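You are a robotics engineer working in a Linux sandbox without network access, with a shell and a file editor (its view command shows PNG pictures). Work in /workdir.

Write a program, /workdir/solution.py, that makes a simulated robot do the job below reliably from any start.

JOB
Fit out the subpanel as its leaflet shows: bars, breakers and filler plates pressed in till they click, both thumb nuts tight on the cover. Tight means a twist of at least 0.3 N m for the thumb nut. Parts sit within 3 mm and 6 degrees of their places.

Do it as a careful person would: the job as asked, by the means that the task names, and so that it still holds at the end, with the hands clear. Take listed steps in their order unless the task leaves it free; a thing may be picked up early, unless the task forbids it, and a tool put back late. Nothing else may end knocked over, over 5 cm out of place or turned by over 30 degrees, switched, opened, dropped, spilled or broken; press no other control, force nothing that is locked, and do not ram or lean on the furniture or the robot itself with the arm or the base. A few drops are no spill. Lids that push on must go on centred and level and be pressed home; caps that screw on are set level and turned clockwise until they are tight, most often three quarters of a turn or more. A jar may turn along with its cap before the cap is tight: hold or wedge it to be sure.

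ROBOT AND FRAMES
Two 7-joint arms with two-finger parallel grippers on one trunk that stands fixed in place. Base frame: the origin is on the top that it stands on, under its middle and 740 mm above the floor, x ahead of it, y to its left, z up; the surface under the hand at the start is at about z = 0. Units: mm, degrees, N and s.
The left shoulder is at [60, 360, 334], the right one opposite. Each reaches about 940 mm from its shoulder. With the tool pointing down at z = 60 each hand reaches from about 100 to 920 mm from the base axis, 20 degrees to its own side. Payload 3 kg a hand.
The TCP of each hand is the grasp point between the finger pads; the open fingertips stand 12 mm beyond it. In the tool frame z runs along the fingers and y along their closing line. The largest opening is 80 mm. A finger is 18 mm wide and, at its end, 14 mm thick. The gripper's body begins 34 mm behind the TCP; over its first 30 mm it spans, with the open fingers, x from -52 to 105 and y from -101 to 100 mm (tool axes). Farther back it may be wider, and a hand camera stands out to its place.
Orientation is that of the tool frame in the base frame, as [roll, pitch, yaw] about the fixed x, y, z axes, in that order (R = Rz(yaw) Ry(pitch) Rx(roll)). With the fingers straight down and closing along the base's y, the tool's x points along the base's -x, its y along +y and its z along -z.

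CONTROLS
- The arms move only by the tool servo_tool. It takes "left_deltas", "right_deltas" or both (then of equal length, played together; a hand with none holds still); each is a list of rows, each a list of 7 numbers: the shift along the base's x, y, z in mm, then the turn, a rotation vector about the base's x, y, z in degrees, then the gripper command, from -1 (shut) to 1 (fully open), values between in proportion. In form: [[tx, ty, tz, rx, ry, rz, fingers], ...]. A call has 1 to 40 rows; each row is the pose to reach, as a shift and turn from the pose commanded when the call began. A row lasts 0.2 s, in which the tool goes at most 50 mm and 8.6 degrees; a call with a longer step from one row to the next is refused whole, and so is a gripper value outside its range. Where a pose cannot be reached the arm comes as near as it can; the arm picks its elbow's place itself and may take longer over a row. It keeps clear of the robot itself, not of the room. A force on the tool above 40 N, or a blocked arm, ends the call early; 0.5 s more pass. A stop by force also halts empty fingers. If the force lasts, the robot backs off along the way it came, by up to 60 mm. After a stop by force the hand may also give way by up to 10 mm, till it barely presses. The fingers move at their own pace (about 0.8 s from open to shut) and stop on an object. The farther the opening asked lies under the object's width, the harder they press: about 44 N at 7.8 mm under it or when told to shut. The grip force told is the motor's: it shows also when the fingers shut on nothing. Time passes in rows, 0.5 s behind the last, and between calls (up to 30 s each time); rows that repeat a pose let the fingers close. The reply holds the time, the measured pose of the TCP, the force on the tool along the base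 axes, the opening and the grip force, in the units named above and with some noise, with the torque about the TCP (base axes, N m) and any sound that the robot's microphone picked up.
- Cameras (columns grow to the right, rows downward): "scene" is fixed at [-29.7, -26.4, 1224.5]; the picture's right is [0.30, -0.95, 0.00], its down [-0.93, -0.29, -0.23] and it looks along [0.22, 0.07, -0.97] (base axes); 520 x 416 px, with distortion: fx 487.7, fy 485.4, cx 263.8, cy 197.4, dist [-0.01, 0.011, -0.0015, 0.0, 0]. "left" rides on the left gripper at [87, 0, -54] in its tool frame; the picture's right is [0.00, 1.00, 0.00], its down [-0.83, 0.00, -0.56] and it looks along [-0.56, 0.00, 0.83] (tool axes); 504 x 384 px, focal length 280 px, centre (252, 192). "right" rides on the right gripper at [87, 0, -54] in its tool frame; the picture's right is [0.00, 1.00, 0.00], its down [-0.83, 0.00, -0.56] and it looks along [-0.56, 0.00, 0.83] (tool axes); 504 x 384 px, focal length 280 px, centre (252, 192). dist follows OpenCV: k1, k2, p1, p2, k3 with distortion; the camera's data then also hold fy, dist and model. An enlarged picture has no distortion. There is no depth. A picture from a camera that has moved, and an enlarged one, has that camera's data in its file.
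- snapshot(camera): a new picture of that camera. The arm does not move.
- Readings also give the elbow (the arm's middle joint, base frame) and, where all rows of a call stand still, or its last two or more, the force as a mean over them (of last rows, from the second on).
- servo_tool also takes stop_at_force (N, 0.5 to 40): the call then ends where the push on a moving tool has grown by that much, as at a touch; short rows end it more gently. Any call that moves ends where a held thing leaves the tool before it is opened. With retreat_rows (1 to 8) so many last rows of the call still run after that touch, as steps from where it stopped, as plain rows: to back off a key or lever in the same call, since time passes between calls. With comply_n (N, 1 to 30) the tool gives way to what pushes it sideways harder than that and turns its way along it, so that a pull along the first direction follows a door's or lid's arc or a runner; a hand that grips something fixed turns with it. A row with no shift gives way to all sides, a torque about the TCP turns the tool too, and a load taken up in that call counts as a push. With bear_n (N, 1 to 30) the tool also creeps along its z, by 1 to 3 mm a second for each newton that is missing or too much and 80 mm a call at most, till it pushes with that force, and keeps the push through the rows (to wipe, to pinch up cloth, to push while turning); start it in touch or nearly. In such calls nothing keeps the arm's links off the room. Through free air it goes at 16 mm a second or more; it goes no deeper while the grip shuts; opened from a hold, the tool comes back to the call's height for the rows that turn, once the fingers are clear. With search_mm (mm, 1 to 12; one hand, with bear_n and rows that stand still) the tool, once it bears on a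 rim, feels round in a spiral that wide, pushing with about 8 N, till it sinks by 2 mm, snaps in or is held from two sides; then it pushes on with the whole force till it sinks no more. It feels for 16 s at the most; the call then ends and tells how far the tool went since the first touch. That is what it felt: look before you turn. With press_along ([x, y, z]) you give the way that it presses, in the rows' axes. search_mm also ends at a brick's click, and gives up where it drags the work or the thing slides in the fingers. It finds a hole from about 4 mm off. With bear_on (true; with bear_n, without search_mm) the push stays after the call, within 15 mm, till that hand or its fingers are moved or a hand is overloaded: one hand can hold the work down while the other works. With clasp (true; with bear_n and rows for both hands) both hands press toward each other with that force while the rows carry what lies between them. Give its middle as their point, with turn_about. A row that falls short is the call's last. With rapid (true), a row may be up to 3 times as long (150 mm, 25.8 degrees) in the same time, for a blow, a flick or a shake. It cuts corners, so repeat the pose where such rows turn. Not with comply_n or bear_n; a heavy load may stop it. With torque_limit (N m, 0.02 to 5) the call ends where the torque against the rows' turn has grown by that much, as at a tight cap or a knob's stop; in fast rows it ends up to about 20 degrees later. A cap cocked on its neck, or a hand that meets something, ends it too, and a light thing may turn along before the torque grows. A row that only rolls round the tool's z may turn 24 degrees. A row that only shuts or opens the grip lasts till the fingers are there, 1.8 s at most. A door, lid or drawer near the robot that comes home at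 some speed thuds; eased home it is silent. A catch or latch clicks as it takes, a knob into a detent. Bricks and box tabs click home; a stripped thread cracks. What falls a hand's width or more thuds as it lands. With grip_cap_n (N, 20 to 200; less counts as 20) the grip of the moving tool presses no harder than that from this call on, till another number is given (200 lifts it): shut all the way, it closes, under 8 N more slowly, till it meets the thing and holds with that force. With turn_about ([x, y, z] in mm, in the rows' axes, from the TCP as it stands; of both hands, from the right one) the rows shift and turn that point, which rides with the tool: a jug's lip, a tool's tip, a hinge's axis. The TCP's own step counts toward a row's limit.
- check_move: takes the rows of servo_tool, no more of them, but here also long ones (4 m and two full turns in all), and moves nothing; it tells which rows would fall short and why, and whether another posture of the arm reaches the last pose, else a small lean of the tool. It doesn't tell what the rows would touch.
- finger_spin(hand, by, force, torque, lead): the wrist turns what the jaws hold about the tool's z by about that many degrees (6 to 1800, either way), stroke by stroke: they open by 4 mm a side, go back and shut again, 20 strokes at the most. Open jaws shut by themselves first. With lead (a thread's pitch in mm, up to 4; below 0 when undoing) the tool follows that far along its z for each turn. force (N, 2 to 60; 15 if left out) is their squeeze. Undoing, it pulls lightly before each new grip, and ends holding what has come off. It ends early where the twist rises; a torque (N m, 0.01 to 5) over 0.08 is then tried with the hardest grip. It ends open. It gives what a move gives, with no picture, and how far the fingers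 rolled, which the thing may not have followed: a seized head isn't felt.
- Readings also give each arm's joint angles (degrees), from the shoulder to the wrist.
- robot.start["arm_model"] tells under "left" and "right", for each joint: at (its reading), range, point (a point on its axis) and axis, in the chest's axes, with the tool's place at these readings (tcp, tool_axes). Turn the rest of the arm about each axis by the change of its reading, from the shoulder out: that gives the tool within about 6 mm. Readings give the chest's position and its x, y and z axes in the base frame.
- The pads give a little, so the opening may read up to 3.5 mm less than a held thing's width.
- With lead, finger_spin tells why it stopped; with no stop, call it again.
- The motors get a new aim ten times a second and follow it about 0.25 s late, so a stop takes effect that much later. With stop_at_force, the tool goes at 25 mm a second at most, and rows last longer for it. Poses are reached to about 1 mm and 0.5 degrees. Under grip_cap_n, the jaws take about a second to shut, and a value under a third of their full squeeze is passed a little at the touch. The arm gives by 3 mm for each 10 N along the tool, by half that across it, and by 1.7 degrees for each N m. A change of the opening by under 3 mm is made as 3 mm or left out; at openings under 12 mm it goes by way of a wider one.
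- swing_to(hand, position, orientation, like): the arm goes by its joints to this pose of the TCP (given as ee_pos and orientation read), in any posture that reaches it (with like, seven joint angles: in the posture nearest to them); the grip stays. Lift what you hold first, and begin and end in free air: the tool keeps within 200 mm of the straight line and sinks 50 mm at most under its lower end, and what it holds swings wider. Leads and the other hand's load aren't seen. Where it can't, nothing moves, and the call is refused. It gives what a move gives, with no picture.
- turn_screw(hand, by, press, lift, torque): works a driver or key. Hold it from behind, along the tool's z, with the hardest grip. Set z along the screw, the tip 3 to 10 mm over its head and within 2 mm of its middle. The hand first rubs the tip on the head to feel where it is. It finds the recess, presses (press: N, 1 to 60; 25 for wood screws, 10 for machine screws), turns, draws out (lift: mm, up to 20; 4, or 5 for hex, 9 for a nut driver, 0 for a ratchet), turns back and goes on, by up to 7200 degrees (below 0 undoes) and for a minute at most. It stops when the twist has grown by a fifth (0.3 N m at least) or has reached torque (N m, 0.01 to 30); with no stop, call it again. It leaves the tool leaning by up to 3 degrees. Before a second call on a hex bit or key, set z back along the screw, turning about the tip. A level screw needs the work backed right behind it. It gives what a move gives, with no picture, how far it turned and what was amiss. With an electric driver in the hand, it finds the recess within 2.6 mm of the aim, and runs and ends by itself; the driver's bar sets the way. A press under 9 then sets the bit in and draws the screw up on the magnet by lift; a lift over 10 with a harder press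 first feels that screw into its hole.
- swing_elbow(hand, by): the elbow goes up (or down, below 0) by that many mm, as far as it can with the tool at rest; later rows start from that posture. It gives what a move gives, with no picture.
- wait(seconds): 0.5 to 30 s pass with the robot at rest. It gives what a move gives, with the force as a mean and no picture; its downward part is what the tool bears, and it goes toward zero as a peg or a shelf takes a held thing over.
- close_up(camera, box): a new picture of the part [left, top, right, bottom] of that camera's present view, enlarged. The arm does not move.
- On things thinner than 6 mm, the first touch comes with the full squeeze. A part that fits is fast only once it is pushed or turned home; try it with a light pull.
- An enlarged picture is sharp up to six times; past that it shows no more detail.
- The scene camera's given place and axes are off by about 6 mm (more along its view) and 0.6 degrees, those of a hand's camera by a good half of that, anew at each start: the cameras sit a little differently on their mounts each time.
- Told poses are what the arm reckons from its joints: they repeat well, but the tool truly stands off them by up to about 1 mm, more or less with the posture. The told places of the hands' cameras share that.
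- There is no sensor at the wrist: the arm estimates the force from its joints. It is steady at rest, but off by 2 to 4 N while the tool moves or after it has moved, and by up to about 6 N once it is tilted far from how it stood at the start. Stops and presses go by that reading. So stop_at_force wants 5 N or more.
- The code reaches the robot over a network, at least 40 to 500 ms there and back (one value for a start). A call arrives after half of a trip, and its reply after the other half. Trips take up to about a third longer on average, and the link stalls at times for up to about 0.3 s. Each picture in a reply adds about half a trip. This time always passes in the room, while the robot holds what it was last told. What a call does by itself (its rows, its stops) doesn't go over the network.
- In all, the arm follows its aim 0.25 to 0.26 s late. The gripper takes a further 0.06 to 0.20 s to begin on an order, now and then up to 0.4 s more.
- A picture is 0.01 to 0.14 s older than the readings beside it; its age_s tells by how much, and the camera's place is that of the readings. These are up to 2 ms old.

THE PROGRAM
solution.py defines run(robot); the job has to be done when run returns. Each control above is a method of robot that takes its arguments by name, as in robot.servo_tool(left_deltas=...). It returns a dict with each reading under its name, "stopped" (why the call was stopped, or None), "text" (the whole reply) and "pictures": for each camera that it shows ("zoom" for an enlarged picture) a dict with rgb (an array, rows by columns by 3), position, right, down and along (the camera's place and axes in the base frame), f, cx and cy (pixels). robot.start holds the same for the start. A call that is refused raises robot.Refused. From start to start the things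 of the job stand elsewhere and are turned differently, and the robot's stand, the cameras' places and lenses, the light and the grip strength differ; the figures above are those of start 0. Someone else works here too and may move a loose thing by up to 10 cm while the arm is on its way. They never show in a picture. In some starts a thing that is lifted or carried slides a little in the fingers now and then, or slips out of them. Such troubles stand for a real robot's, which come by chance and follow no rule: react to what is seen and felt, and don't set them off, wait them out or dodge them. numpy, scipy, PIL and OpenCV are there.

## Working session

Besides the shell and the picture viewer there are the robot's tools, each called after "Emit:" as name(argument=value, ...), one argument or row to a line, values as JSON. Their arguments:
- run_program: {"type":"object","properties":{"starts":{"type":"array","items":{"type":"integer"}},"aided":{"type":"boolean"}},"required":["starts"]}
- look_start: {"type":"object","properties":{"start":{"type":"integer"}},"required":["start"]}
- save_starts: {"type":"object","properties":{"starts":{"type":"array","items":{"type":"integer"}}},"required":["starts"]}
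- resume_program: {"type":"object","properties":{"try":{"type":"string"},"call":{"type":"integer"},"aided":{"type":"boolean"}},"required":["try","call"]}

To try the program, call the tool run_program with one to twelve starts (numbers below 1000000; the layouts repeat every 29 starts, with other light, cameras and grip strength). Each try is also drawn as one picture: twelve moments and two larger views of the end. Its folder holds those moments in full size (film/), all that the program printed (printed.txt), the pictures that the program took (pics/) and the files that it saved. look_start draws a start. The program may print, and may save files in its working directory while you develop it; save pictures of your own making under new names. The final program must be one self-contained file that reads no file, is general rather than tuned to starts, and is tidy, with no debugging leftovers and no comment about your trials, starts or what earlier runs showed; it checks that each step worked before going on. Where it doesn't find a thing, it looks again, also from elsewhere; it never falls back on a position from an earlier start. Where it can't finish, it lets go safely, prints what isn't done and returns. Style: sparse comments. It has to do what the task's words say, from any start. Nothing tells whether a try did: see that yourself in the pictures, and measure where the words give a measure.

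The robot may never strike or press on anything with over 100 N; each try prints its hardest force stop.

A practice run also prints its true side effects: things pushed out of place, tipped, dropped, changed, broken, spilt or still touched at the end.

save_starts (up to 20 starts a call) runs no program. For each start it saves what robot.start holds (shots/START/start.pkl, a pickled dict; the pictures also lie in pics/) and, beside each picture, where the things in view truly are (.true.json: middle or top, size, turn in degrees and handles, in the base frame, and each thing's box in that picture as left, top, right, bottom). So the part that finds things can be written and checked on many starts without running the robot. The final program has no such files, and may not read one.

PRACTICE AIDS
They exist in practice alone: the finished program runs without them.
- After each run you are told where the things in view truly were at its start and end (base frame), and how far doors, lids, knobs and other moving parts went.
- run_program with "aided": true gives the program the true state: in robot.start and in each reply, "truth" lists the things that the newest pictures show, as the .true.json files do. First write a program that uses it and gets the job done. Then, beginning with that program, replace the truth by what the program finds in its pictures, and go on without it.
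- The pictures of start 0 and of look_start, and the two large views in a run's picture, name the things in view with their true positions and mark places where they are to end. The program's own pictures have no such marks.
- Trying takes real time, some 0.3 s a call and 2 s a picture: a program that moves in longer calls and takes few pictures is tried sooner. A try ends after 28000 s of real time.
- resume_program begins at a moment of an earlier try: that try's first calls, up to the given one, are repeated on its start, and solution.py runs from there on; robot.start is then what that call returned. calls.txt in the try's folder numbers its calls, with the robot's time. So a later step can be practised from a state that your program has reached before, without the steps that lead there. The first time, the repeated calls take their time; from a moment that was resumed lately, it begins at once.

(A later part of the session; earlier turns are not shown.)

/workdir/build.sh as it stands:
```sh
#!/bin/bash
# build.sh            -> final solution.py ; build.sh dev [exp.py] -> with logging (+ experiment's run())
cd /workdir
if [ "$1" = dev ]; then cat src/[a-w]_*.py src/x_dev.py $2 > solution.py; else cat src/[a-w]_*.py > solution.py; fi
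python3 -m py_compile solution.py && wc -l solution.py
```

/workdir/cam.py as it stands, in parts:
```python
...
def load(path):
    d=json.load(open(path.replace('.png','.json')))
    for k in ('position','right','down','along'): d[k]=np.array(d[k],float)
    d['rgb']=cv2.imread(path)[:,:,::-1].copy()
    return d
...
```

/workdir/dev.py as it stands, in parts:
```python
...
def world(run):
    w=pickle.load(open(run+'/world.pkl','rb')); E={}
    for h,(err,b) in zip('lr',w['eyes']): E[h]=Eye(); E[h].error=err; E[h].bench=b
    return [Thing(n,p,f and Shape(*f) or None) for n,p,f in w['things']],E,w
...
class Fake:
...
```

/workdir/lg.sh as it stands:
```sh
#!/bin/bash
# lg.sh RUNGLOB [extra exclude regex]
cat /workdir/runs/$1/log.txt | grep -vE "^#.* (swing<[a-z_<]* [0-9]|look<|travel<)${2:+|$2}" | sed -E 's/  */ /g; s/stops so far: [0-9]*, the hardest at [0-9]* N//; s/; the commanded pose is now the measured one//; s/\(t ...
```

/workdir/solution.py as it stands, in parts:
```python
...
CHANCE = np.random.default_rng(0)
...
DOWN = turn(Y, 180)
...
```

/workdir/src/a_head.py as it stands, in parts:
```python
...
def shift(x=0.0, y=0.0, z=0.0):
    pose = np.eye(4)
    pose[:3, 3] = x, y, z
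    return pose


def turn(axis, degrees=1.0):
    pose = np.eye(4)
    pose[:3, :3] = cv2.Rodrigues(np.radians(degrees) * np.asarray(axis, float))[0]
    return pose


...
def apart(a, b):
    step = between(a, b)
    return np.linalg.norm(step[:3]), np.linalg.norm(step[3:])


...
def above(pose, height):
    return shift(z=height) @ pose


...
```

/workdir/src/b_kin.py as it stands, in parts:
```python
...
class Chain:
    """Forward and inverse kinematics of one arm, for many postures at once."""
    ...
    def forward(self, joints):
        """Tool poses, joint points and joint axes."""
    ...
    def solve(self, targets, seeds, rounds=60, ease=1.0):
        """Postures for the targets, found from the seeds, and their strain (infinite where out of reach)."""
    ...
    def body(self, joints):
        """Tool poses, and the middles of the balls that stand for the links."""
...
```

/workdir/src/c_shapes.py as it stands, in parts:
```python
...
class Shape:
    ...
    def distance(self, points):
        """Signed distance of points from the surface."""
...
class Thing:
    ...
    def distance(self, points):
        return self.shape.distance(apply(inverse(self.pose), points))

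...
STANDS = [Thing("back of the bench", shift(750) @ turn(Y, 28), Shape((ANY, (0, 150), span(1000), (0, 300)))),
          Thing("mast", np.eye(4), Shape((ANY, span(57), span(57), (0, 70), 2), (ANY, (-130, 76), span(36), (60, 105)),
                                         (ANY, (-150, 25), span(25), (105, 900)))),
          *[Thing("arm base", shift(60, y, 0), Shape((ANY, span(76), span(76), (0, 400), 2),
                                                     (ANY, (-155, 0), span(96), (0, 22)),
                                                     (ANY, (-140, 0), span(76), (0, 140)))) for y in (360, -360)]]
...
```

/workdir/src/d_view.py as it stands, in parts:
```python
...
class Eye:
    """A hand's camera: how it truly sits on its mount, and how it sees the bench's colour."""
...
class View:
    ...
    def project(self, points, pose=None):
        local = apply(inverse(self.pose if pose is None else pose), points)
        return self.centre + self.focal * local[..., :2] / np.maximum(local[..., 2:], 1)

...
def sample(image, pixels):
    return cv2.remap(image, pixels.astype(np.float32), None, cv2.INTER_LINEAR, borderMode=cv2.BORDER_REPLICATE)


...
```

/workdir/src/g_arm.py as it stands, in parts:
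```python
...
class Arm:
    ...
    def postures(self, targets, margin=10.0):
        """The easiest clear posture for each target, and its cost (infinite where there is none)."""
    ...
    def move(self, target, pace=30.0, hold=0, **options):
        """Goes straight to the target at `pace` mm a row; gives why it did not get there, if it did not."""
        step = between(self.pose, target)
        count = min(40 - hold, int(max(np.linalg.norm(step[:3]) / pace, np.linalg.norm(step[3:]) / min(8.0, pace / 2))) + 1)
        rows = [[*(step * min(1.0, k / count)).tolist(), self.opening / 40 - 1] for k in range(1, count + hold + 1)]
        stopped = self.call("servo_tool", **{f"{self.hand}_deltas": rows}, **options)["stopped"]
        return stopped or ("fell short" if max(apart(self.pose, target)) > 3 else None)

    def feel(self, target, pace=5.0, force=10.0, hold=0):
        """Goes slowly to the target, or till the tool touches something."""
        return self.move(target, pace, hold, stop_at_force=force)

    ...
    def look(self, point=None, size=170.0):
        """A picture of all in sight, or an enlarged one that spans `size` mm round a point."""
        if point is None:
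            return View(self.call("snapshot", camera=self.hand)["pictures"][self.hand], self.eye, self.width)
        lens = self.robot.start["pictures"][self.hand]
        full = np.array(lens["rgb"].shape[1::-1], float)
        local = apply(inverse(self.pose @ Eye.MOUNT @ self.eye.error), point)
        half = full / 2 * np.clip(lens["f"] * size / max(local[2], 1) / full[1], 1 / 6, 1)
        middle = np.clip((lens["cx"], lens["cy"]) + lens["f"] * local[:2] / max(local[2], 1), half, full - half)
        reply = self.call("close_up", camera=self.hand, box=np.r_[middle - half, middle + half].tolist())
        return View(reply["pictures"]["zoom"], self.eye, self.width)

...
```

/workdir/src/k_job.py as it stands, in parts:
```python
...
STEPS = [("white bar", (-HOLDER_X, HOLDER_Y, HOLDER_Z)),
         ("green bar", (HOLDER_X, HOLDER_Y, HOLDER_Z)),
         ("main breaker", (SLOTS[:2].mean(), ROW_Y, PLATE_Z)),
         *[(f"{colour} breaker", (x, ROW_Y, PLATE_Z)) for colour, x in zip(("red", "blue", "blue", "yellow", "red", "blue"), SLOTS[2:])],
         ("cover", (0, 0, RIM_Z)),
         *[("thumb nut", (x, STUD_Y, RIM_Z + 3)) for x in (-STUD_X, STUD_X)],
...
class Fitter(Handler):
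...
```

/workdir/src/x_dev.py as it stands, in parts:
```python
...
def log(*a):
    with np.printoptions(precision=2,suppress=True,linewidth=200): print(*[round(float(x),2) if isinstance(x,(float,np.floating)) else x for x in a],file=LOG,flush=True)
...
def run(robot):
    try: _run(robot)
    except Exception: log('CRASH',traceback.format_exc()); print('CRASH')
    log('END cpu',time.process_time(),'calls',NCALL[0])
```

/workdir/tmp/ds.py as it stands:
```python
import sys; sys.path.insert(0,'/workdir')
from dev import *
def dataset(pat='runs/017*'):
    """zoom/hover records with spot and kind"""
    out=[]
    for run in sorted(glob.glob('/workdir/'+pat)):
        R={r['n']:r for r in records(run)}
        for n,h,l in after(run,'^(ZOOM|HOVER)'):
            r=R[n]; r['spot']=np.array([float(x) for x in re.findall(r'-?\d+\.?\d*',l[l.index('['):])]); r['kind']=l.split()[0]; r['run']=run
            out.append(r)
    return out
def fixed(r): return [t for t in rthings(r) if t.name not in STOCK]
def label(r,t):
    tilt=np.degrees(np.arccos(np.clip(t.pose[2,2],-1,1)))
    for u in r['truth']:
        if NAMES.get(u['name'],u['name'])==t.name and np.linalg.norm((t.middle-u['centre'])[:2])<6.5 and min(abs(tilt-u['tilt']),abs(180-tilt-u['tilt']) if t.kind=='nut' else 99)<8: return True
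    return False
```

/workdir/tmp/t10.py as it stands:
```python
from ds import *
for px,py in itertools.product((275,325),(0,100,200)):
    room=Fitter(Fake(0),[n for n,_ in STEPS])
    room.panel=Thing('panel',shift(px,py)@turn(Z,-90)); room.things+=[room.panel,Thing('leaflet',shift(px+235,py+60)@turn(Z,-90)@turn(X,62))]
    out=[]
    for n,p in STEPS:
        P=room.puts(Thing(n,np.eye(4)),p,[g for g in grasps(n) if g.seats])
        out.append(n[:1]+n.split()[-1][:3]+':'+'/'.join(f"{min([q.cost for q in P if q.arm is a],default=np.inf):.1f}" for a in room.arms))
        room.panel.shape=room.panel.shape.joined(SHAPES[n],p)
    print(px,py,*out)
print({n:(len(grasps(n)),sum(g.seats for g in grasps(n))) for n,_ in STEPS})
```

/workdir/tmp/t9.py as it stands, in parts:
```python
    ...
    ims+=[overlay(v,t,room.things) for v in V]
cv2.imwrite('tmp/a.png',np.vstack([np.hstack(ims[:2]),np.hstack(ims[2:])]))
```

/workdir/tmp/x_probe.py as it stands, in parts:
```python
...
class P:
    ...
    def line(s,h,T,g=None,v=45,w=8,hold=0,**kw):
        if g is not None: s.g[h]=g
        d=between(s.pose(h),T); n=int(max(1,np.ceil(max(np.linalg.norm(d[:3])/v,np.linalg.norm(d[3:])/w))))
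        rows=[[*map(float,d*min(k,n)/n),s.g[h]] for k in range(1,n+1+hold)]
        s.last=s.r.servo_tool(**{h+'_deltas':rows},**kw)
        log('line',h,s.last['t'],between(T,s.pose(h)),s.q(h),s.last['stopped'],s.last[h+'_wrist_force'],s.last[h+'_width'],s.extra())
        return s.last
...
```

```bash
cd /workdir && export OMP_NUM_THREADS=1 && cat > tmp/t11.py <<'E'
from ds import *
P=collections.defaultdict(list)
for n in range(29):
    for t in json.load(open(glob.glob(f'/workdir/shots/{n}/**/*scene.true.json',recursive=True)[0])):
        if t['name']=='subpanel': P[tuple(t['centre'][:2])].append(n)
print(dict(P))
for px in (325,275):
    room=Fitter(Fake(0),[n for n,_ in STEPS]); py=200
    room.panel=Thing('panel',shift(px,py)@turn(Z,-90)); room.things+=[room.panel,Thing('leaflet',shift(px+235,py+60)@turn(Z,-90)@turn(X,62))]
    for arm in room.arms:
        c=arm.chain; N=1500
        T=np.array([shift(px-20,351,82)@turn(Z,y)@DOWN for y in CHANCE.uniform(0,360,N)])
        j,s=c.solve(T,CHANCE.uniform(c.low,c.high,(N,7)),80,0.1)
        ok=np.isfinite(s); r=arm.room(j[ok],working=True); j=j[ok]; s=s[ok]
        print(px,arm.hand,ok.sum(),(r>8).sum(),c.low,c.high)
        for k in list(np.argsort(-r)[:3])+list(np.argsort(np.where(r>8,s,1e9))[:4]): print('  ',j[k].round(),r[k].round(),s[k].round(1),c.body(j[k])[1][0,-1].round())
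E
time python3 tmp/t11.py
```

```text
Traceback (most recent call last):
  File "/workdir/tmp/t11.py", line 5, in <module>
    if t['name']=='subpanel': P[tuple(t['centre'][:2])].append(n)
       ~^^^^^^^^
TypeError: string indices must be integers, not 'str'

real	0m0.472s
user	0m0.427s
sys	0m0.040s
```

```bash
cd /workdir && export OMP_NUM_THREADS=1 && python3 -c "
import json,glob
f=glob.glob('/workdir/shots/0/**/*.true.json',recursive=True);print(f);d=json.load(open(f[0]));print(str(d)[:300])"; sed -i "s|for t in json.load(open(glob.glob(f'/workdir/shots/{n}/\*\*/\*scene.true.json',recursive=True)\[0\])):|for t in [t for f in glob.glob(f'/workdir/shots/{n}/**/*.true.json',recursive=True) for t in json.load(open(f))['things']]:|" tmp/t11.py; time python3 tmp/t11.py
```

```text
['/workdir/shots/0/pics/000_scene.true.json', '/workdir/shots/0/pics/000_right.true.json', '/workdir/shots/0/pics/000_left.true.json']
{'time_s': 0.0, 'things': [{'name': 'subpanel cover', 'centre': [277.0, 601.0, 22.0], 'size': [340.0, 180.0, 25.0], 'yaw': -58.0, 'tilt': 3, 'foot_top_z': [0.0, 45.0], 'box': [12, 83, 136, 162]}, {'name': 'white neutral bar', 'centre': [461.0, -9.0, 7.0], 'size': [100.0, 16.0, 24.0], 'yaw': 71.0, 't
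{}
325 left 115 115 [-164.  -99. -164.    6. -164.  -33. -209.] [164.  99. 164. 162. 164. 179. 119.]
   [-27.  12.  36. 153. 158. -18. 106.] 74.0 5.0 [381. 307. 289.]
   [-29.  12.  38. 154. 156. -18. 106.] 74.0 4.8 [380. 304. 289.]
   [  34.   12.  -40.  154. -155.  -19. -194.] 73.0 4.5 [382. 394. 289.]
   [-41.  14.  53. 155. 144. -20.  -2.] 72.0 3.4 [367. 288. 289.]
   [-41.  14.  53. 155. 145. -20.  -5.] 72.0 3.4 [367. 288. 289.]
   [-41.  14.  54. 155. 144. -20.  21.] 72.0 3.4 [366. 287. 289.]
   [-41.  14.  53. 155. 144. -20.  35.] 72.0 3.4 [366. 288. 289.]
325 right 680 0 [-164.  -99. -164.    6. -164.  -33. -209.] [164.  99. 164. 162. 164. 179. 119.]
   [-149.  -88.  -99.   67.  -85.   83.  -43.] -2.0 3.6 [317. 264. 289.]
   [ 31.  95.  91.  67. -95.  89. -32.] -2.0 3.5 [317. 264. 289.]
   [-148.  -88. -100.   67.  -84.   82.  -21.] -2.0 3.5 [317. 264. 289.]
   [-146.  -78. -114.   67.  -68.   73. -145.] -4.0 2.9 [314. 264. 289.]
   [  42.   67.   47.   69.  -49.   64. -111.] -11.0 0.5 [307. 263. 289.]
   [-146.  -78. -113.   67.  -70.   74.  -96.] -4.0 2.9 [315. 264. 289.]
   [ 36.  74.  61.  68. -63.  71. -66.] -6.0 0.7 [313. 263. 289.]
275 left 0 0 [-164.  -99. -164.    6. -164.  -33. -209.] [164.  99. 164. 162. 164. 179. 119.]
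275 right 647 0 [-164.  -99. -164.    6. -164.  -33. -209.] [164.  99. 164. 162. 164. 179. 119.]
   [ 31.  93.  88.  72. -92.  87. -35.] -40.0 2.9 [276. 266. 289.]
   [  32.   88.   81.   72.  -85.   82. -139.] -40.0 2.0 [276. 266. 289.]
   [-147.  -82. -106.   73.  -77.   77.  -41.] -41.0 3.0 [275. 265. 289.]
   [-136.  -63. -135.   75.  -46.   61.   -9.] -50.0 3.0 [264. 263. 289.]
   [-65. -78. 111.  73.  72.  74. -85.] -120.0 2.0 [195. 287. 289.]
   [ 38.  70.  58.  74. -60.  67.  -3.] -45.0 0.6 [270. 264. 289.]
   [-144.  -75. -116.   73.  -67.   71.   53.] -43.0 2.7 [272. 265. 289.]
real	0m3.871s
user	0m3.739s
sys	0m0.078s
```

```bash
cd /workdir
python3 - <<'E'
import json,glob,collections
P=collections.defaultdict(set)
for n in range(29):
    for f in glob.glob(f'/workdir/shots/{n}/pics/*.true.json'):
        for t in json.load(open(f))['things']:
            if 'panel' in t['name'] and 'cover' not in t['name'] and 'leaf' not in t['name']: P[(t['name'],*t['centre'][:2])].add(n)
print(dict(P))
import pickle
for f in sorted(glob.glob('runs/01[67]*/world.pkl')):
    w=pickle.load(open(f,'rb')); print(f.split('/')[1],[p[:2,3].round() for n,p,_ in w['things'] if n=='panel'],end='; ')
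E
grep -h REFUSED runs/01[67]*/log.txt | sed -E 's/.*REFUSED//' | cut -c1-230 | awk -F'[' '{print $1}' | sort | uniq -c
```

```text
{}
016_start0 [array([325., 200.])]; 016_start1 [array([324., 200.])]; 016_start4 [array([325.,  -0.])]; 017_start10 [array([325.,  -1.])]; 017_start12 [array([324., 199.])]; 017_start13 [array([325.,   0.])]; 017_start17 [array([325.,   0.])]; 017_start19 [array([276., 100.])]; 017_start2 [array([325., 100.])]; 017_start3 [array([324., 200.])]; 017_start5 [array([324., 200.])]; 017_start6 [array([324., 200.])]; 017_start7 [array([324., 226.])]; 017_start8 [array([325.,  -0.])]; 017_start9 [array([324., 200.])];     116  swing_to was refused: it found no way there; nothing moved 
```

```bash
cd /workdir && export OMP_NUM_THREADS=1 && cat > tmp/t12.py <<'E'
from ds import *
ims=[]
for n in range(29):
    s=Fake(n).start; p=s['pictures']['scene']
    ims.append(None)
    g=np.stack(np.meshgrid(np.arange(720,-560,-4.),np.arange(800,0,-4.)),-1)[...,::-1]; g=np.concatenate([g,np.full_like(g[...,:1],30)],-1)
    v=View(p,Eye()); im=sample(np.ascontiguousarray(p['rgb'][:,:,::-1]),v.project(g))
    for y in (0,100,200,300,400): cv2.line(im,((720-y)//4,(800-305)//4-2),((720-y)//4,(800-305)//4+2),(0,0,255),1)
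    cv2.putText(im,str(n),(5,18),0,.6,(0,255,255),2); ims[-1]=im
ims.append(ims[0]*0)
cv2.imwrite('tmp/a.png',np.vstack([np.hstack(ims[i:i+5]) for i in range(0,30,5)]))
E
python3 tmp/t12.py
```

```text
(no output)
```

View /workdir/tmp/a.png

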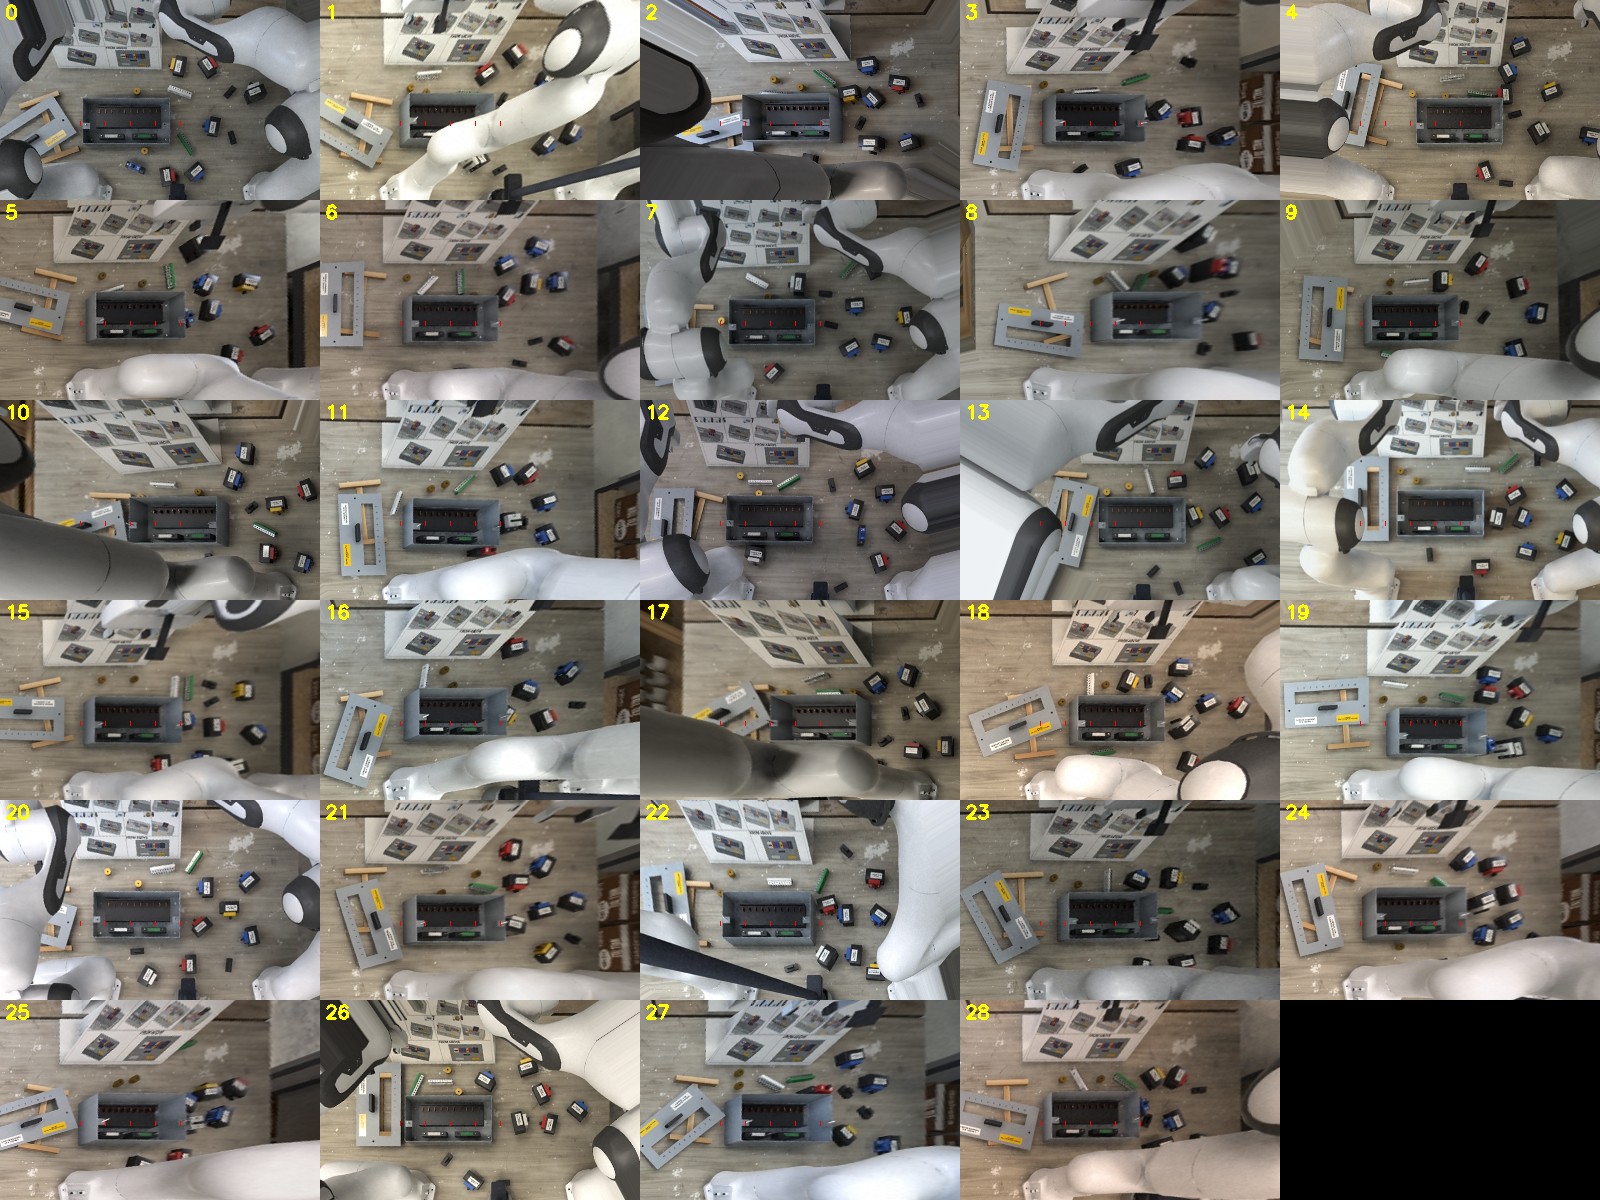

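```bash
cd /workdir && cat > tmp/e8.py <<'E'
def run(robot):
    room=Fitter(robot,[n for n,_ in STEPS]); L,R=room.arms
    room.panel=Thing('panel',shift(325,200)@turn(Z,-90)); room.things+=[room.panel,Thing('leaflet',shift(555,275)@turn(Z,-90)@turn(X,62))]
    def att(f,*a,**k):
        try: return f(*a,**k)
        except Setback as e: log('SETBACK',e)
    def go(arm,p):
        j,c=arm.postures(p[None]); att(arm.travel,p,j[0])
    try:
        go(L,shift(430,351,230)@DOWN)
        for p in ((380,351,200),(340,351,200),(305,351,200),(305,351,120),(305,351,82),(305,351,200),(430,351,230)):
            L.feel(shift(*p)@DOWN); log('J',L.joints,L.room(L.joints,working=True))
        for z in (182,):
            p=shift(305,351,z)@L.chain.forward(np.array([-41,14,53,155,144,-20,-2.]))[0][0]; p[:3,3]=305,351,z
            p=shift(305,351,z)@turn(Z,np.degrees(np.arctan2(-p[1,0],-p[0,0])))@DOWN
            j,s=L.chain.solve(p[None],np.array([-41,14,53,155,144,-20,-2.]),60,.2); log('FLIP',j,s,L.room(j))
            if np.isfinite(s[0]):
                att(L.travel,p,j[0]); log('J',L.joints)
                if max(apart(L.pose,p))<5:
                    L.feel(above(p,-100)); log('J',L.joints); L.move(p); log('J',L.joints)
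        for park in ([-55.0,-15,0,125,0,70,0],[0,-60,0,60,0,70,0],[-90,-15,0,125,0,70,0]):
            L.parked=np.array(park,float); att(L.park)
            go(R,shift(350,300,200)@DOWN)
            for p in ((305,351,182),(305,351,82),(305,351,120),(255,351,120),(350,300,200)):
                R.feel(shift(*p)@DOWN); log('J',R.joints,R.room(R.joints,working=True),np.linalg.norm(R.chain.body(R.joints)[1][0,-1]-L.chain.points[1]))
            att(R.park)
    except Exception: log(traceback.format_exc())
E
./build.sh dev tmp/e8.py
```

```text
1800 solution.py
```

Emit:
run_program(
  starts=[0],
  aided=true,
)

```text
start 0: the program ran to its end; ended at 146 s after 55 calls; force stops 0; side effects: none; picture: runs/018_start0/film.png
truly, at the start (base frame, mm): subpanel cover middle [277.0, 601.0, 22.0], turned -58.0 degrees; white neutral bar middle [461.0, -9.0, 7.0], turned 71.0 degrees; green ground bar middle [247.0, -35.0, 7.0], turned 33.0 degrees; white main breaker middle [454.0, -308.0, 25.0], turned 40.0 degrees; red breaker middle [111.0, 35.0, 12.0], turned -62.0 degrees; blue breaker middle [145.0, 169.0, 35.0], turned 157.0 degrees; blue breaker middle [316.0, -134.0, 12.0], turned 99.0 degrees; yellow breaker middle [564.0, 4.0, 12.0], turned 96.0 degrees; red breaker middle [565.0, -130.0, 12.0], turned -36.0 degrees; blue breaker middle [122.0, -76.0, 12.0], turned -119.0 degrees; filler plate middle [458.0, -213.0, 11.0], turned 49.0 degrees; filler plate middle [271.0, -222.0, 11.0], turned -73.0 degrees; thumb nut middle [216.0, 134.0, 9.0], turned -91.0 degrees; thumb nut middle [460.0, 166.0, 9.0], turned 9.0 degrees; subpanel leaflet middle [652.0, 275.0, 133.0], turned -91.0 degrees; cover rest middle [310.0, 521.0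, 9.0], turned -70.0 degrees
truly, at the end (base frame, mm): subpanel cover middle [277.0, 601.0, 22.0], turned -58.0 degrees; white neutral bar middle [461.0, -9.0, 7.0], turned 71.0 degrees; green ground bar middle [247.0, -35.0, 7.0], turned 33.0 degrees; white main breaker middle [454.0, -308.0, 25.0], turned 40.0 degrees; red breaker middle [111.0, 35.0, 12.0], turned -62.0 degrees; blue breaker middle [145.0, 169.0, 35.0], turned 157.0 degrees; blue breaker middle [316.0, -134.0, 12.0], turned 99.0 degrees; yellow breaker middle [564.0, 4.0, 12.0], turned 96.0 degrees; red breaker middle [565.0, -130.0, 12.0], turned -36.0 degrees; blue breaker middle [122.0, -76.0, 12.0], turned -119.0 degrees; filler plate middle [458.0, -213.0, 11.0], turned 49.0 degrees; filler plate middle [271.0, -222.0, 11.0], turned -73.0 degrees; thumb nut middle [216.0, 134.0, 9.0], turned -91.0 degrees; thumb nut middle [460.0, 166.0, 9.0], turned 9.0 degrees
```

```bash
cd /workdir && W=250 ./lg.sh '018_start0'
```

```text
# 6 l move<feel<run 11.5 [379.9 350.8 200.2] F [-1.1 1.1 -0.7] w 80.2 {'stop_at_force': 10.0}
J [0.5 -28. 1.4 168.6 1. 39.3 0.9] [73.73]
# 7 l move<feel<run 13.7 [340.2 351.3 199.5] F [-0.5 0.3 -1.6] w 80.2 {'stop_at_force': 10.0}
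J [-25.4 -42.8 35.6 173.7 32.2 48.1 -20.5] [25.9]
# 8 l move<feel<run 15.5 [318.2 350.9 200.6] F [0.2 -0.5 -1.1] w 80.2 {'stop_at_force': 10.0} left hand out of reach, approached as far as the arm can: row 6 (row 6: the arm would meet the robot's body; short by 4.0 mm and 0.0 degrees)
J [-45.2 -69.4 61.1 173.8 59.2 72.5 -39.5] [-23.83]
# 9 l move<feel<run 16.4 [318.3 350.9 200.6] F [0.3 -0.2 -1.2] w 80.2 {'stop_at_force': 10.0} left hand out of reach, approached as far as the arm can: row 1 (row 1: the arm would meet the robot's body; short by 5.0 mm and 0.0 degrees)
J [-45.1 -69.3 61. 173.7 59.2 72.5 -39.5] [-23.42]
# 10 l move<feel<run 17.2 [318.3 350.9 200.6] F [0.3 -0.4 -1.3] w 80.2 {'stop_at_force': 10.0} left hand out of reach, approached as far as the arm can: row 1 (row 1: the arm would meet the robot's body; short by 5.0 mm and 0.0 degrees)
J [-45.1 -69.3 61. 173.7 59.2 72.5 -39.5] [-23.42]
# 11 l move<feel<run 18.0 [318.3 350.9 200.6] F [0.4 -0.6 -1.3] w 80.2 {'stop_at_force': 10.0} left hand out of reach, approached as far as the arm can: row 1 (row 1: the arm would meet the robot's body; short by 4.0 mm and 0.0 degrees)
J [-45.1 -69.3 61. 173.7 59.2 72.5 -39.5] [-23.42]
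# 12 l move<feel<run 23.4 [429.7 351.1 229.9] F [-0.2 1.6 0.4] w 80.2 {'stop_at_force': 10.0}
J [-64.4 -51.8 67.1 154.2 53. 65. -38.2] [-17.26]
FLIP [[63.57 -12.82 -54.55 152.44 161. -30. -23.44]] [inf] [40.]
# 18 r move<feel<run 40.7 [304.7 352.1 182.6] F [-0.7 -1.5 -0.7] w 80.2 {'stop_at_force': 10.0}
J [33.8 69.8 69.7 66.9 -63.1 80.6 94.5] [-4.02] 275.98
# 19 r move<feel<run 45.5 [304.3 351. 81.8] F [-0.6 0.1 0. ] w 80.2 {'stop_at_force': 10.0}
J [34.4 78. 66.5 67.4 -69.1 73.8 96.4] [-5.2] 274.8
# 20 r move<feel<run 47.8 [305.1 350.8 120.1] F [-0.2 -0.5 -0.6] w 80.2 {'stop_at_force': 10.0}
J [33.3 74.5 67.8 68.8 -66.8 75.5 96.2] [-7.43] 272.57
# 21 r move<feel<run 48.8 [300.4 350.9 119.6] F [-0.1 -0.4 -1.2] w 80.2 {'stop_at_force': 10.0} right hand out of reach, approached as far as the arm can: row 2 (row 2: the arm would meet the other arm; short by 4.0 mm and 0.0 degrees)
J [33.3 74.3 67.7 69.3 -66.8 75.4 96.7] [-9.99] 270.01
# 22 r move<feel<run 53.9 [349.3 299.8 200. ] F [-0.3 0.3 -2.1] w 80.2 {'stop_at_force': 10.0}
J [21.3 66.9 74. 78.6 -63.9 80. 94.1] [58.35] 338.35
# 34 r move<feel<run 81.6 [304.9 350.5 182.2] F [0.1 0. -0.9] w 80.2 {'stop_at_force': 10.0}
J [63.7 46.7 10.8 71.2 -8.8 63. 74.9] [-32.89] 247.11
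# 35 r move<feel<run 86.7 [305.4 351.2 81.6] F [-1.4 0.9 -1.6] w 80.2 {'stop_at_force': 10.0}
J [64.3 55.3 9.6 71.1 -9.7 54.4 75.3] [-33.21] 246.79
# 36 r move<feel<run 88.9 [305. 351.1 120.3] F [-0.3 0.4 -2.6] w 80.2 {'stop_at_force': 10.0}
J [64. 51.4 10. 72.3 -9.1 56.8 75.4] [-37.41] 242.59
# 37 r move<feel<run 92.3 [255. 351.2 120.1] F [0.5 0.6 -0.5] w 80.2 {'stop_at_force': 10.0}
J [59.3 50. 20.9 77.7 -19.2 55.5 84.3] [-68.91] 211.09
# 38 r move<feel<run 98.4 [349.8 300. 200.1] F [-1.7 0. -1.1] w 80.2 {'stop_at_force': 10.0}
J [48.8 40.7 23.3 81.8 -17.2 61.1 75.5] [32.16] 312.16
# 48 r move<feel<run 124.3 [304. 351.4 182.2] F [-0.2 0.1 0.6] w 80.2 {'stop_at_force': 10.0}
J [41.4 57.3 48.1 69.1 -41.5 70.6 88.8] [-12.4] 267.6
# 49 r move<feel<run 129.5 [305.7 351.1 82.2] F [0.9 0.8 0.5] w 80.2 {'stop_at_force': 10.0}
J [39.3 69.1 52.2 68.6 -54.1 66.1 93.2] [-8.53] 271.47
# 50 r move<feel<run 131.7 [304.7 350.9 120.1] F [-1. 1.3 -0.5] w 80.2 {'stop_at_force': 10.0}
J [38.6 65.7 53.4 69.5 -52. 68.5 92.8] [-13.32] 266.68
# 51 r move<feel<run 134.5 [275.1 351.2 119.8] F [-0.2 0. -1. ] w 80.2 {'stop_at_force': 10.0} right hand out of reach, approached as far as the arm can: row 7 (row 7: the arm would meet the other arm; short by 5.0 mm and 0.0 degrees)
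J [31.1 85.3 83.1 70.8 -83. 85.1 101.4] [-28.29] 251.71
# 52 r move<feel<run 140.2 [350.4 300.1 199.6] F [-0.3 -1.2 -0.8] w 80.2 {'stop_at_force': 10.0}
J [19.6 76.6 84.9 77.7 -76.1 88. 96.1] [62.19] 342.19
```

```bash
cd /workdir && export OMP_NUM_THREADS=1 && cat > tmp/t13.py <<'E'
from ds import *
room=Fitter(Fake(0),[]); L,R=room.arms
def gap(a,ja,jb):
    A=a.chain.body(np.array(ja,float))[1][0]; B=a.other.chain.body(np.array(jb,float))[1][0]
    d=np.linalg.norm(A[:,None]-B,axis=2)-Chain.RADII[:,None]-Chain.RADII
    return round(d.min()),tuple(int(v) for v in np.unravel_index(d.argmin(),d.shape))
print(gap(R,[33.3,74.3,67.7,69.3,-66.8,75.4,96.7],[-55.0,-15,0,125,0,70,0]),gap(R,[31.1,85.3,83.1,70.8,-83,85.1,101.4],[-90,-15,0,125,0,70,0]),gap(R,[59.3,50,20.9,77.7,-19.2,55.5,84.3],[0,-60,0,60,0,70,0]),gap(R,[38.6,65.7,53.4,69.5,-52,68.5,92.8],[-90,-15,0,125,0,70,0]))
seen=set()
for f in glob.glob('/workdir/runs/017*/log.txt'):
    for l in open(f):
        if 'REFUSED' in l:
            a,b,c=[np.array(eval(x)) for x in re.findall(r'\[[^\]]*\]',l)[-3:]]; arm=L if l.split()[2]=='l' else R
            k=tuple(np.round(b[:6]/15))
            if k in seen: continue
            seen.add(k); W=arm.chain.body(b)[1][0]
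            print(arm.hand[0],b.round(),gap(arm,b,c),round(np.linalg.norm(W[-1]-arm.other.chain.points[1])),round((STANDS[1].distance(W)-Chain.RADII).min()))
print(L.chain.body(L.parked)[0][0,:3,3],R.chain.body(R.parked)[0][0,:3,3])
E
python3 tmp/t13.py
```

```text
(25, (11, 0)) (25, (11, 0)) (-4, (11, 0)) (29, (11, 0))
l [ 68.  62.   3.  53. -19.  62.  84.] (74, (12, 1)) 253 42
l [ 62.  46.  11.  82. -10.  52. -41.] (68, (12, 1)) 253 62
l [ 50.  45.  28.  81. -22.  61. -35.] (75, (12, 1)) 259 97
l [ 61.  41.  12.  82.  -9.  59. -41.] (75, (12, 1)) 258 64
l [ 45.  56.  44.  82. -24.  59. -94.] (24, (12, 1)) 210 120
l [ 38.  46.  43.  93. -22.  69. -87.] (72, (12, 1)) 258 143
l [ 66.  28.  10. 117. -33.  33. -92.] (83, (12, 1)) 262 70
l [ 64.  50.   8.  73. -19.  69. -39.] (65, (12, 1)) 249 52
l [ 67.  57.  10.  63.  -9.  61. -27.] (35, (12, 1)) 216 38
l [ 48.  64.  42.  63. -45.  72.  -8.] (69, (12, 1)) 251 113
l [ 62.  30.  18. 114.  10.  36. -91.] (60, (12, 1)) 238 73
l [ 64.  36.  12. 101. -10.  44.  15.] (51, (12, 1)) 236 59
l [63. 46. 12. 81.  1. 66. 37.] (56, (12, 1)) 241 57
l [66. 55. 11. 66.  5. 65. 66.] (32, (12, 1)) 214 41
l [62. 47. 11. 78. -0. 85. 16.] (74, (12, 1)) 258 63
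[332.47 748.97 399.81] [ 332.43 -749.15  399.66]
```

View /workdir/runs/018_start0/film.png

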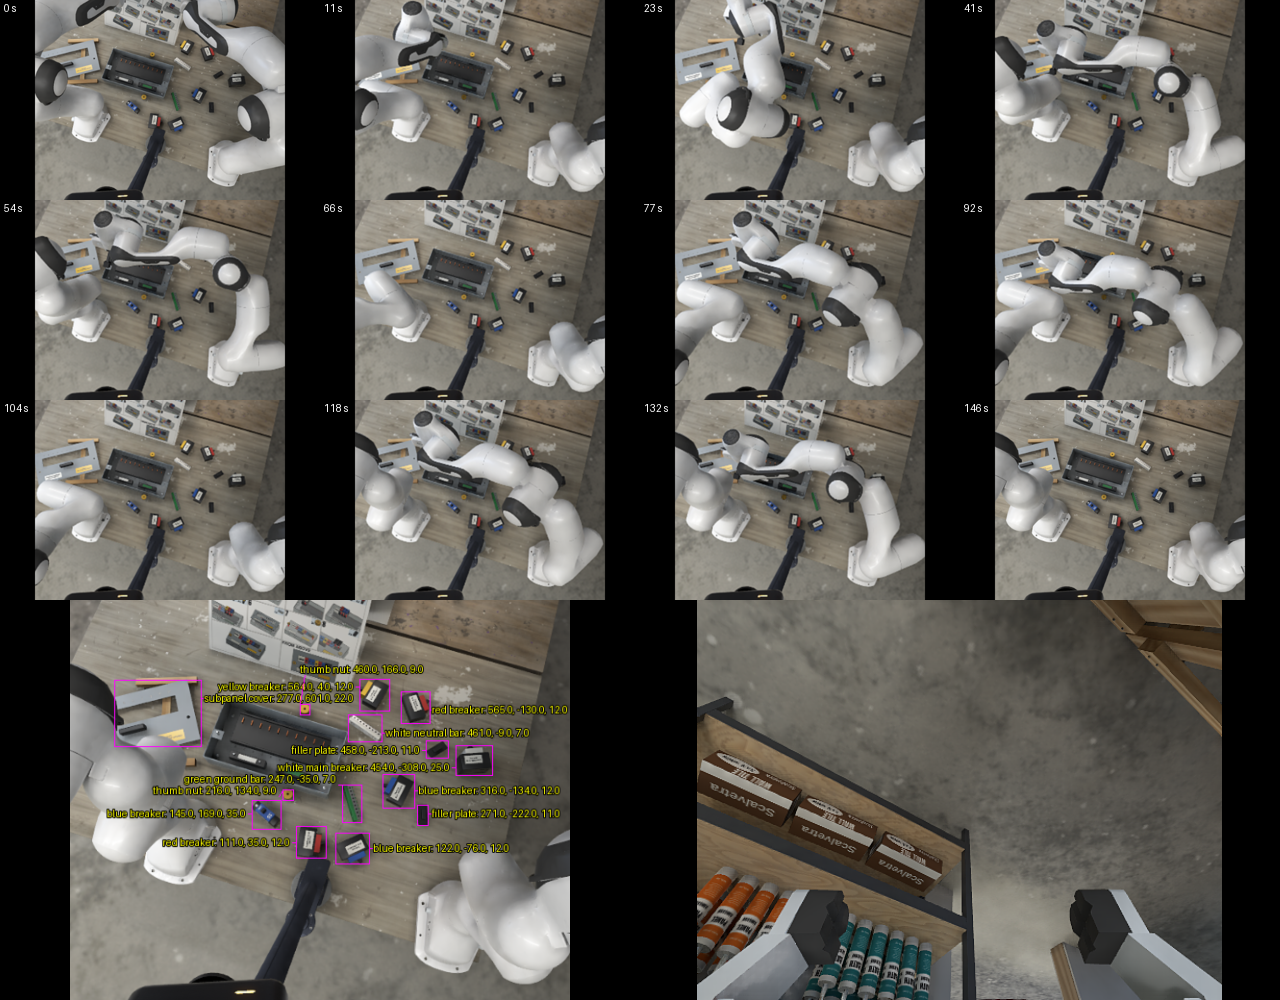

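```bash
cd /workdir
export OMP_NUM_THREADS=1 && cat > tmp/t14.py <<'E'
from ds import *
print([tuple(int(v) for v in pickle.load(open(f'/workdir/shots/{n}/start.pkl','rb'))['pictures']['scene']['position']) for n in range(32)])
print({(tuple(int(v/50)*50 for v in Fake(n).start['left_ee_pos']),tuple(int(v/50)*50 for v in Fake(n).start['right_ee_pos'])) for n in range(29)})
room=Fitter(Fake(0),[]); L,R=room.arms
for q in ([-55,-15,0,125,0,70,0],[0,-40,0,95,0,90,0],[0,-35,0,90,0,100,0],[0,-45,0,100,0,110,0],[-55,-35,0,110,0,105,0],[0,-30,-40,100,0,100,0],[0,-25,-60,100,0,100,0]):
    t,b=L.chain.body(np.array(q,float)); print(q,t[0,:3,3].round(),'wrist',b[0,-1].round(),'elbow',b[0,5:7].mean(0).round(),'minx',(b[0,:,0]-Chain.RADII).min().round())
E
python3 tmp/t14.py
```

```text
[(-29, -26, 1224), (-610, 1261, 1366), (63, -696, 776), (106, 981, 734), (-63, 8, 1180), (-5, 935, 898), (67, 924, 937), (-111, 65, 1540), (140, 972, 603), (-44, 834, 872), (12, -828, 826), (-24, 874, 784), (-55, 43, 1157), (8, 88, 1108), (-109, 30, 1442), (50, 988, 904), (-139, 1271, 961), (-15, -832, 692), (-20, 792, 933), (44, 933, 831), (-14, 62, 1243), (93, 979, 724), (-256, -278, 887), (77, 957, 842), (19, 997, 726), (-5, 1118, 618), (-15, -101, 1144), (19, 1104, 718), (-38, 900, 910), (43, 1025, 903), (38, 156, 1233), (107, -712, 772)]
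{((500, 100, 250), (500, -400, 300)), ((400, 400, 350), (600, 0, 300)), ((450, 300, 350), (550, -150, 300)), ((500, 400, 250), (500, 0, 350)), ((550, 300, 250), (550, -150, 250)), ((450, 200, 300), (600, -200, 300)), ((450, 250, 300), (600, -200, 250)), ((450, 200, 250), (550, -250, 300)), ((500, 100, 250), (550, -300, 300)), ((500, 300, 250), (550, -50, 300)), ((450, 450, 300), (550, -50, 300)), ((500, 350, 300), (500, -50, 350)), ((500, 150, 250), (500, -250, 300)), ((500, 350, 250), (650, -50, 250)), ((450, 300, 300), (500, -50, 350)), ((450, 450, 250), (550, 0, 300)), ((450, 450, 300), (500, -50, 300)), ((500, 200, 250), (550, -250, 300)), ((550, 0, 350), (400, -300, 300)), ((400, 350, 350), (550, 0, 300)), ((400, 500, 350), (550, 0, 300)), ((450, 450, 250), (500, 0, 300)), ((500, 350, 250), (450, 0, 350)), ((450, 250, 300), (500, -150, 300)), ((550, 350, 350), (550, -100, 300)), ((400, 500, 300), (550, 50, 250)), ((500, 400, 250), (550, 0, 300)), ((500, 350, 300), (550, 0, 300))}
[-55, -15, 0, 125, 0, 70, 0] [332. 749. 400.] wrist [282. 677. 607.] elbow [ 59. 358. 661.] minx -57.0
[0, -40, 0, 95, 0, 90, 0] [378. 360. 798.] wrist [187. 360. 917.] elbow [-80. 360. 629.] minx -179.0
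[0, -35, 0, 90, 0, 100, 0] [381. 360. 778.] wrist [213. 360. 928.] elbow [-54. 360. 640.] minx -160.0
[0, -45, 0, 100, 0, 110, 0] [301. 360. 726.] wrist [162. 360. 904.] elbow [-105.  360.  616.] minx -196.0
[-55, -35, 0, 110, 0, 105, 0] [246. 625. 612.] wrist [195. 553. 819.] elbow [ -5. 267. 640.] minx -108.0
[0, -30, -40, 100, 0, 100, 0] [330. 673. 612.] wrist [210. 665. 802.] elbow [-43. 413. 639.] minx -140.0
[0, -25, -60, 100, 0, 100, 0] [236. 782. 533.] wrist [136. 771. 734.] elbow [-36. 431. 638.] minx -137.0
```

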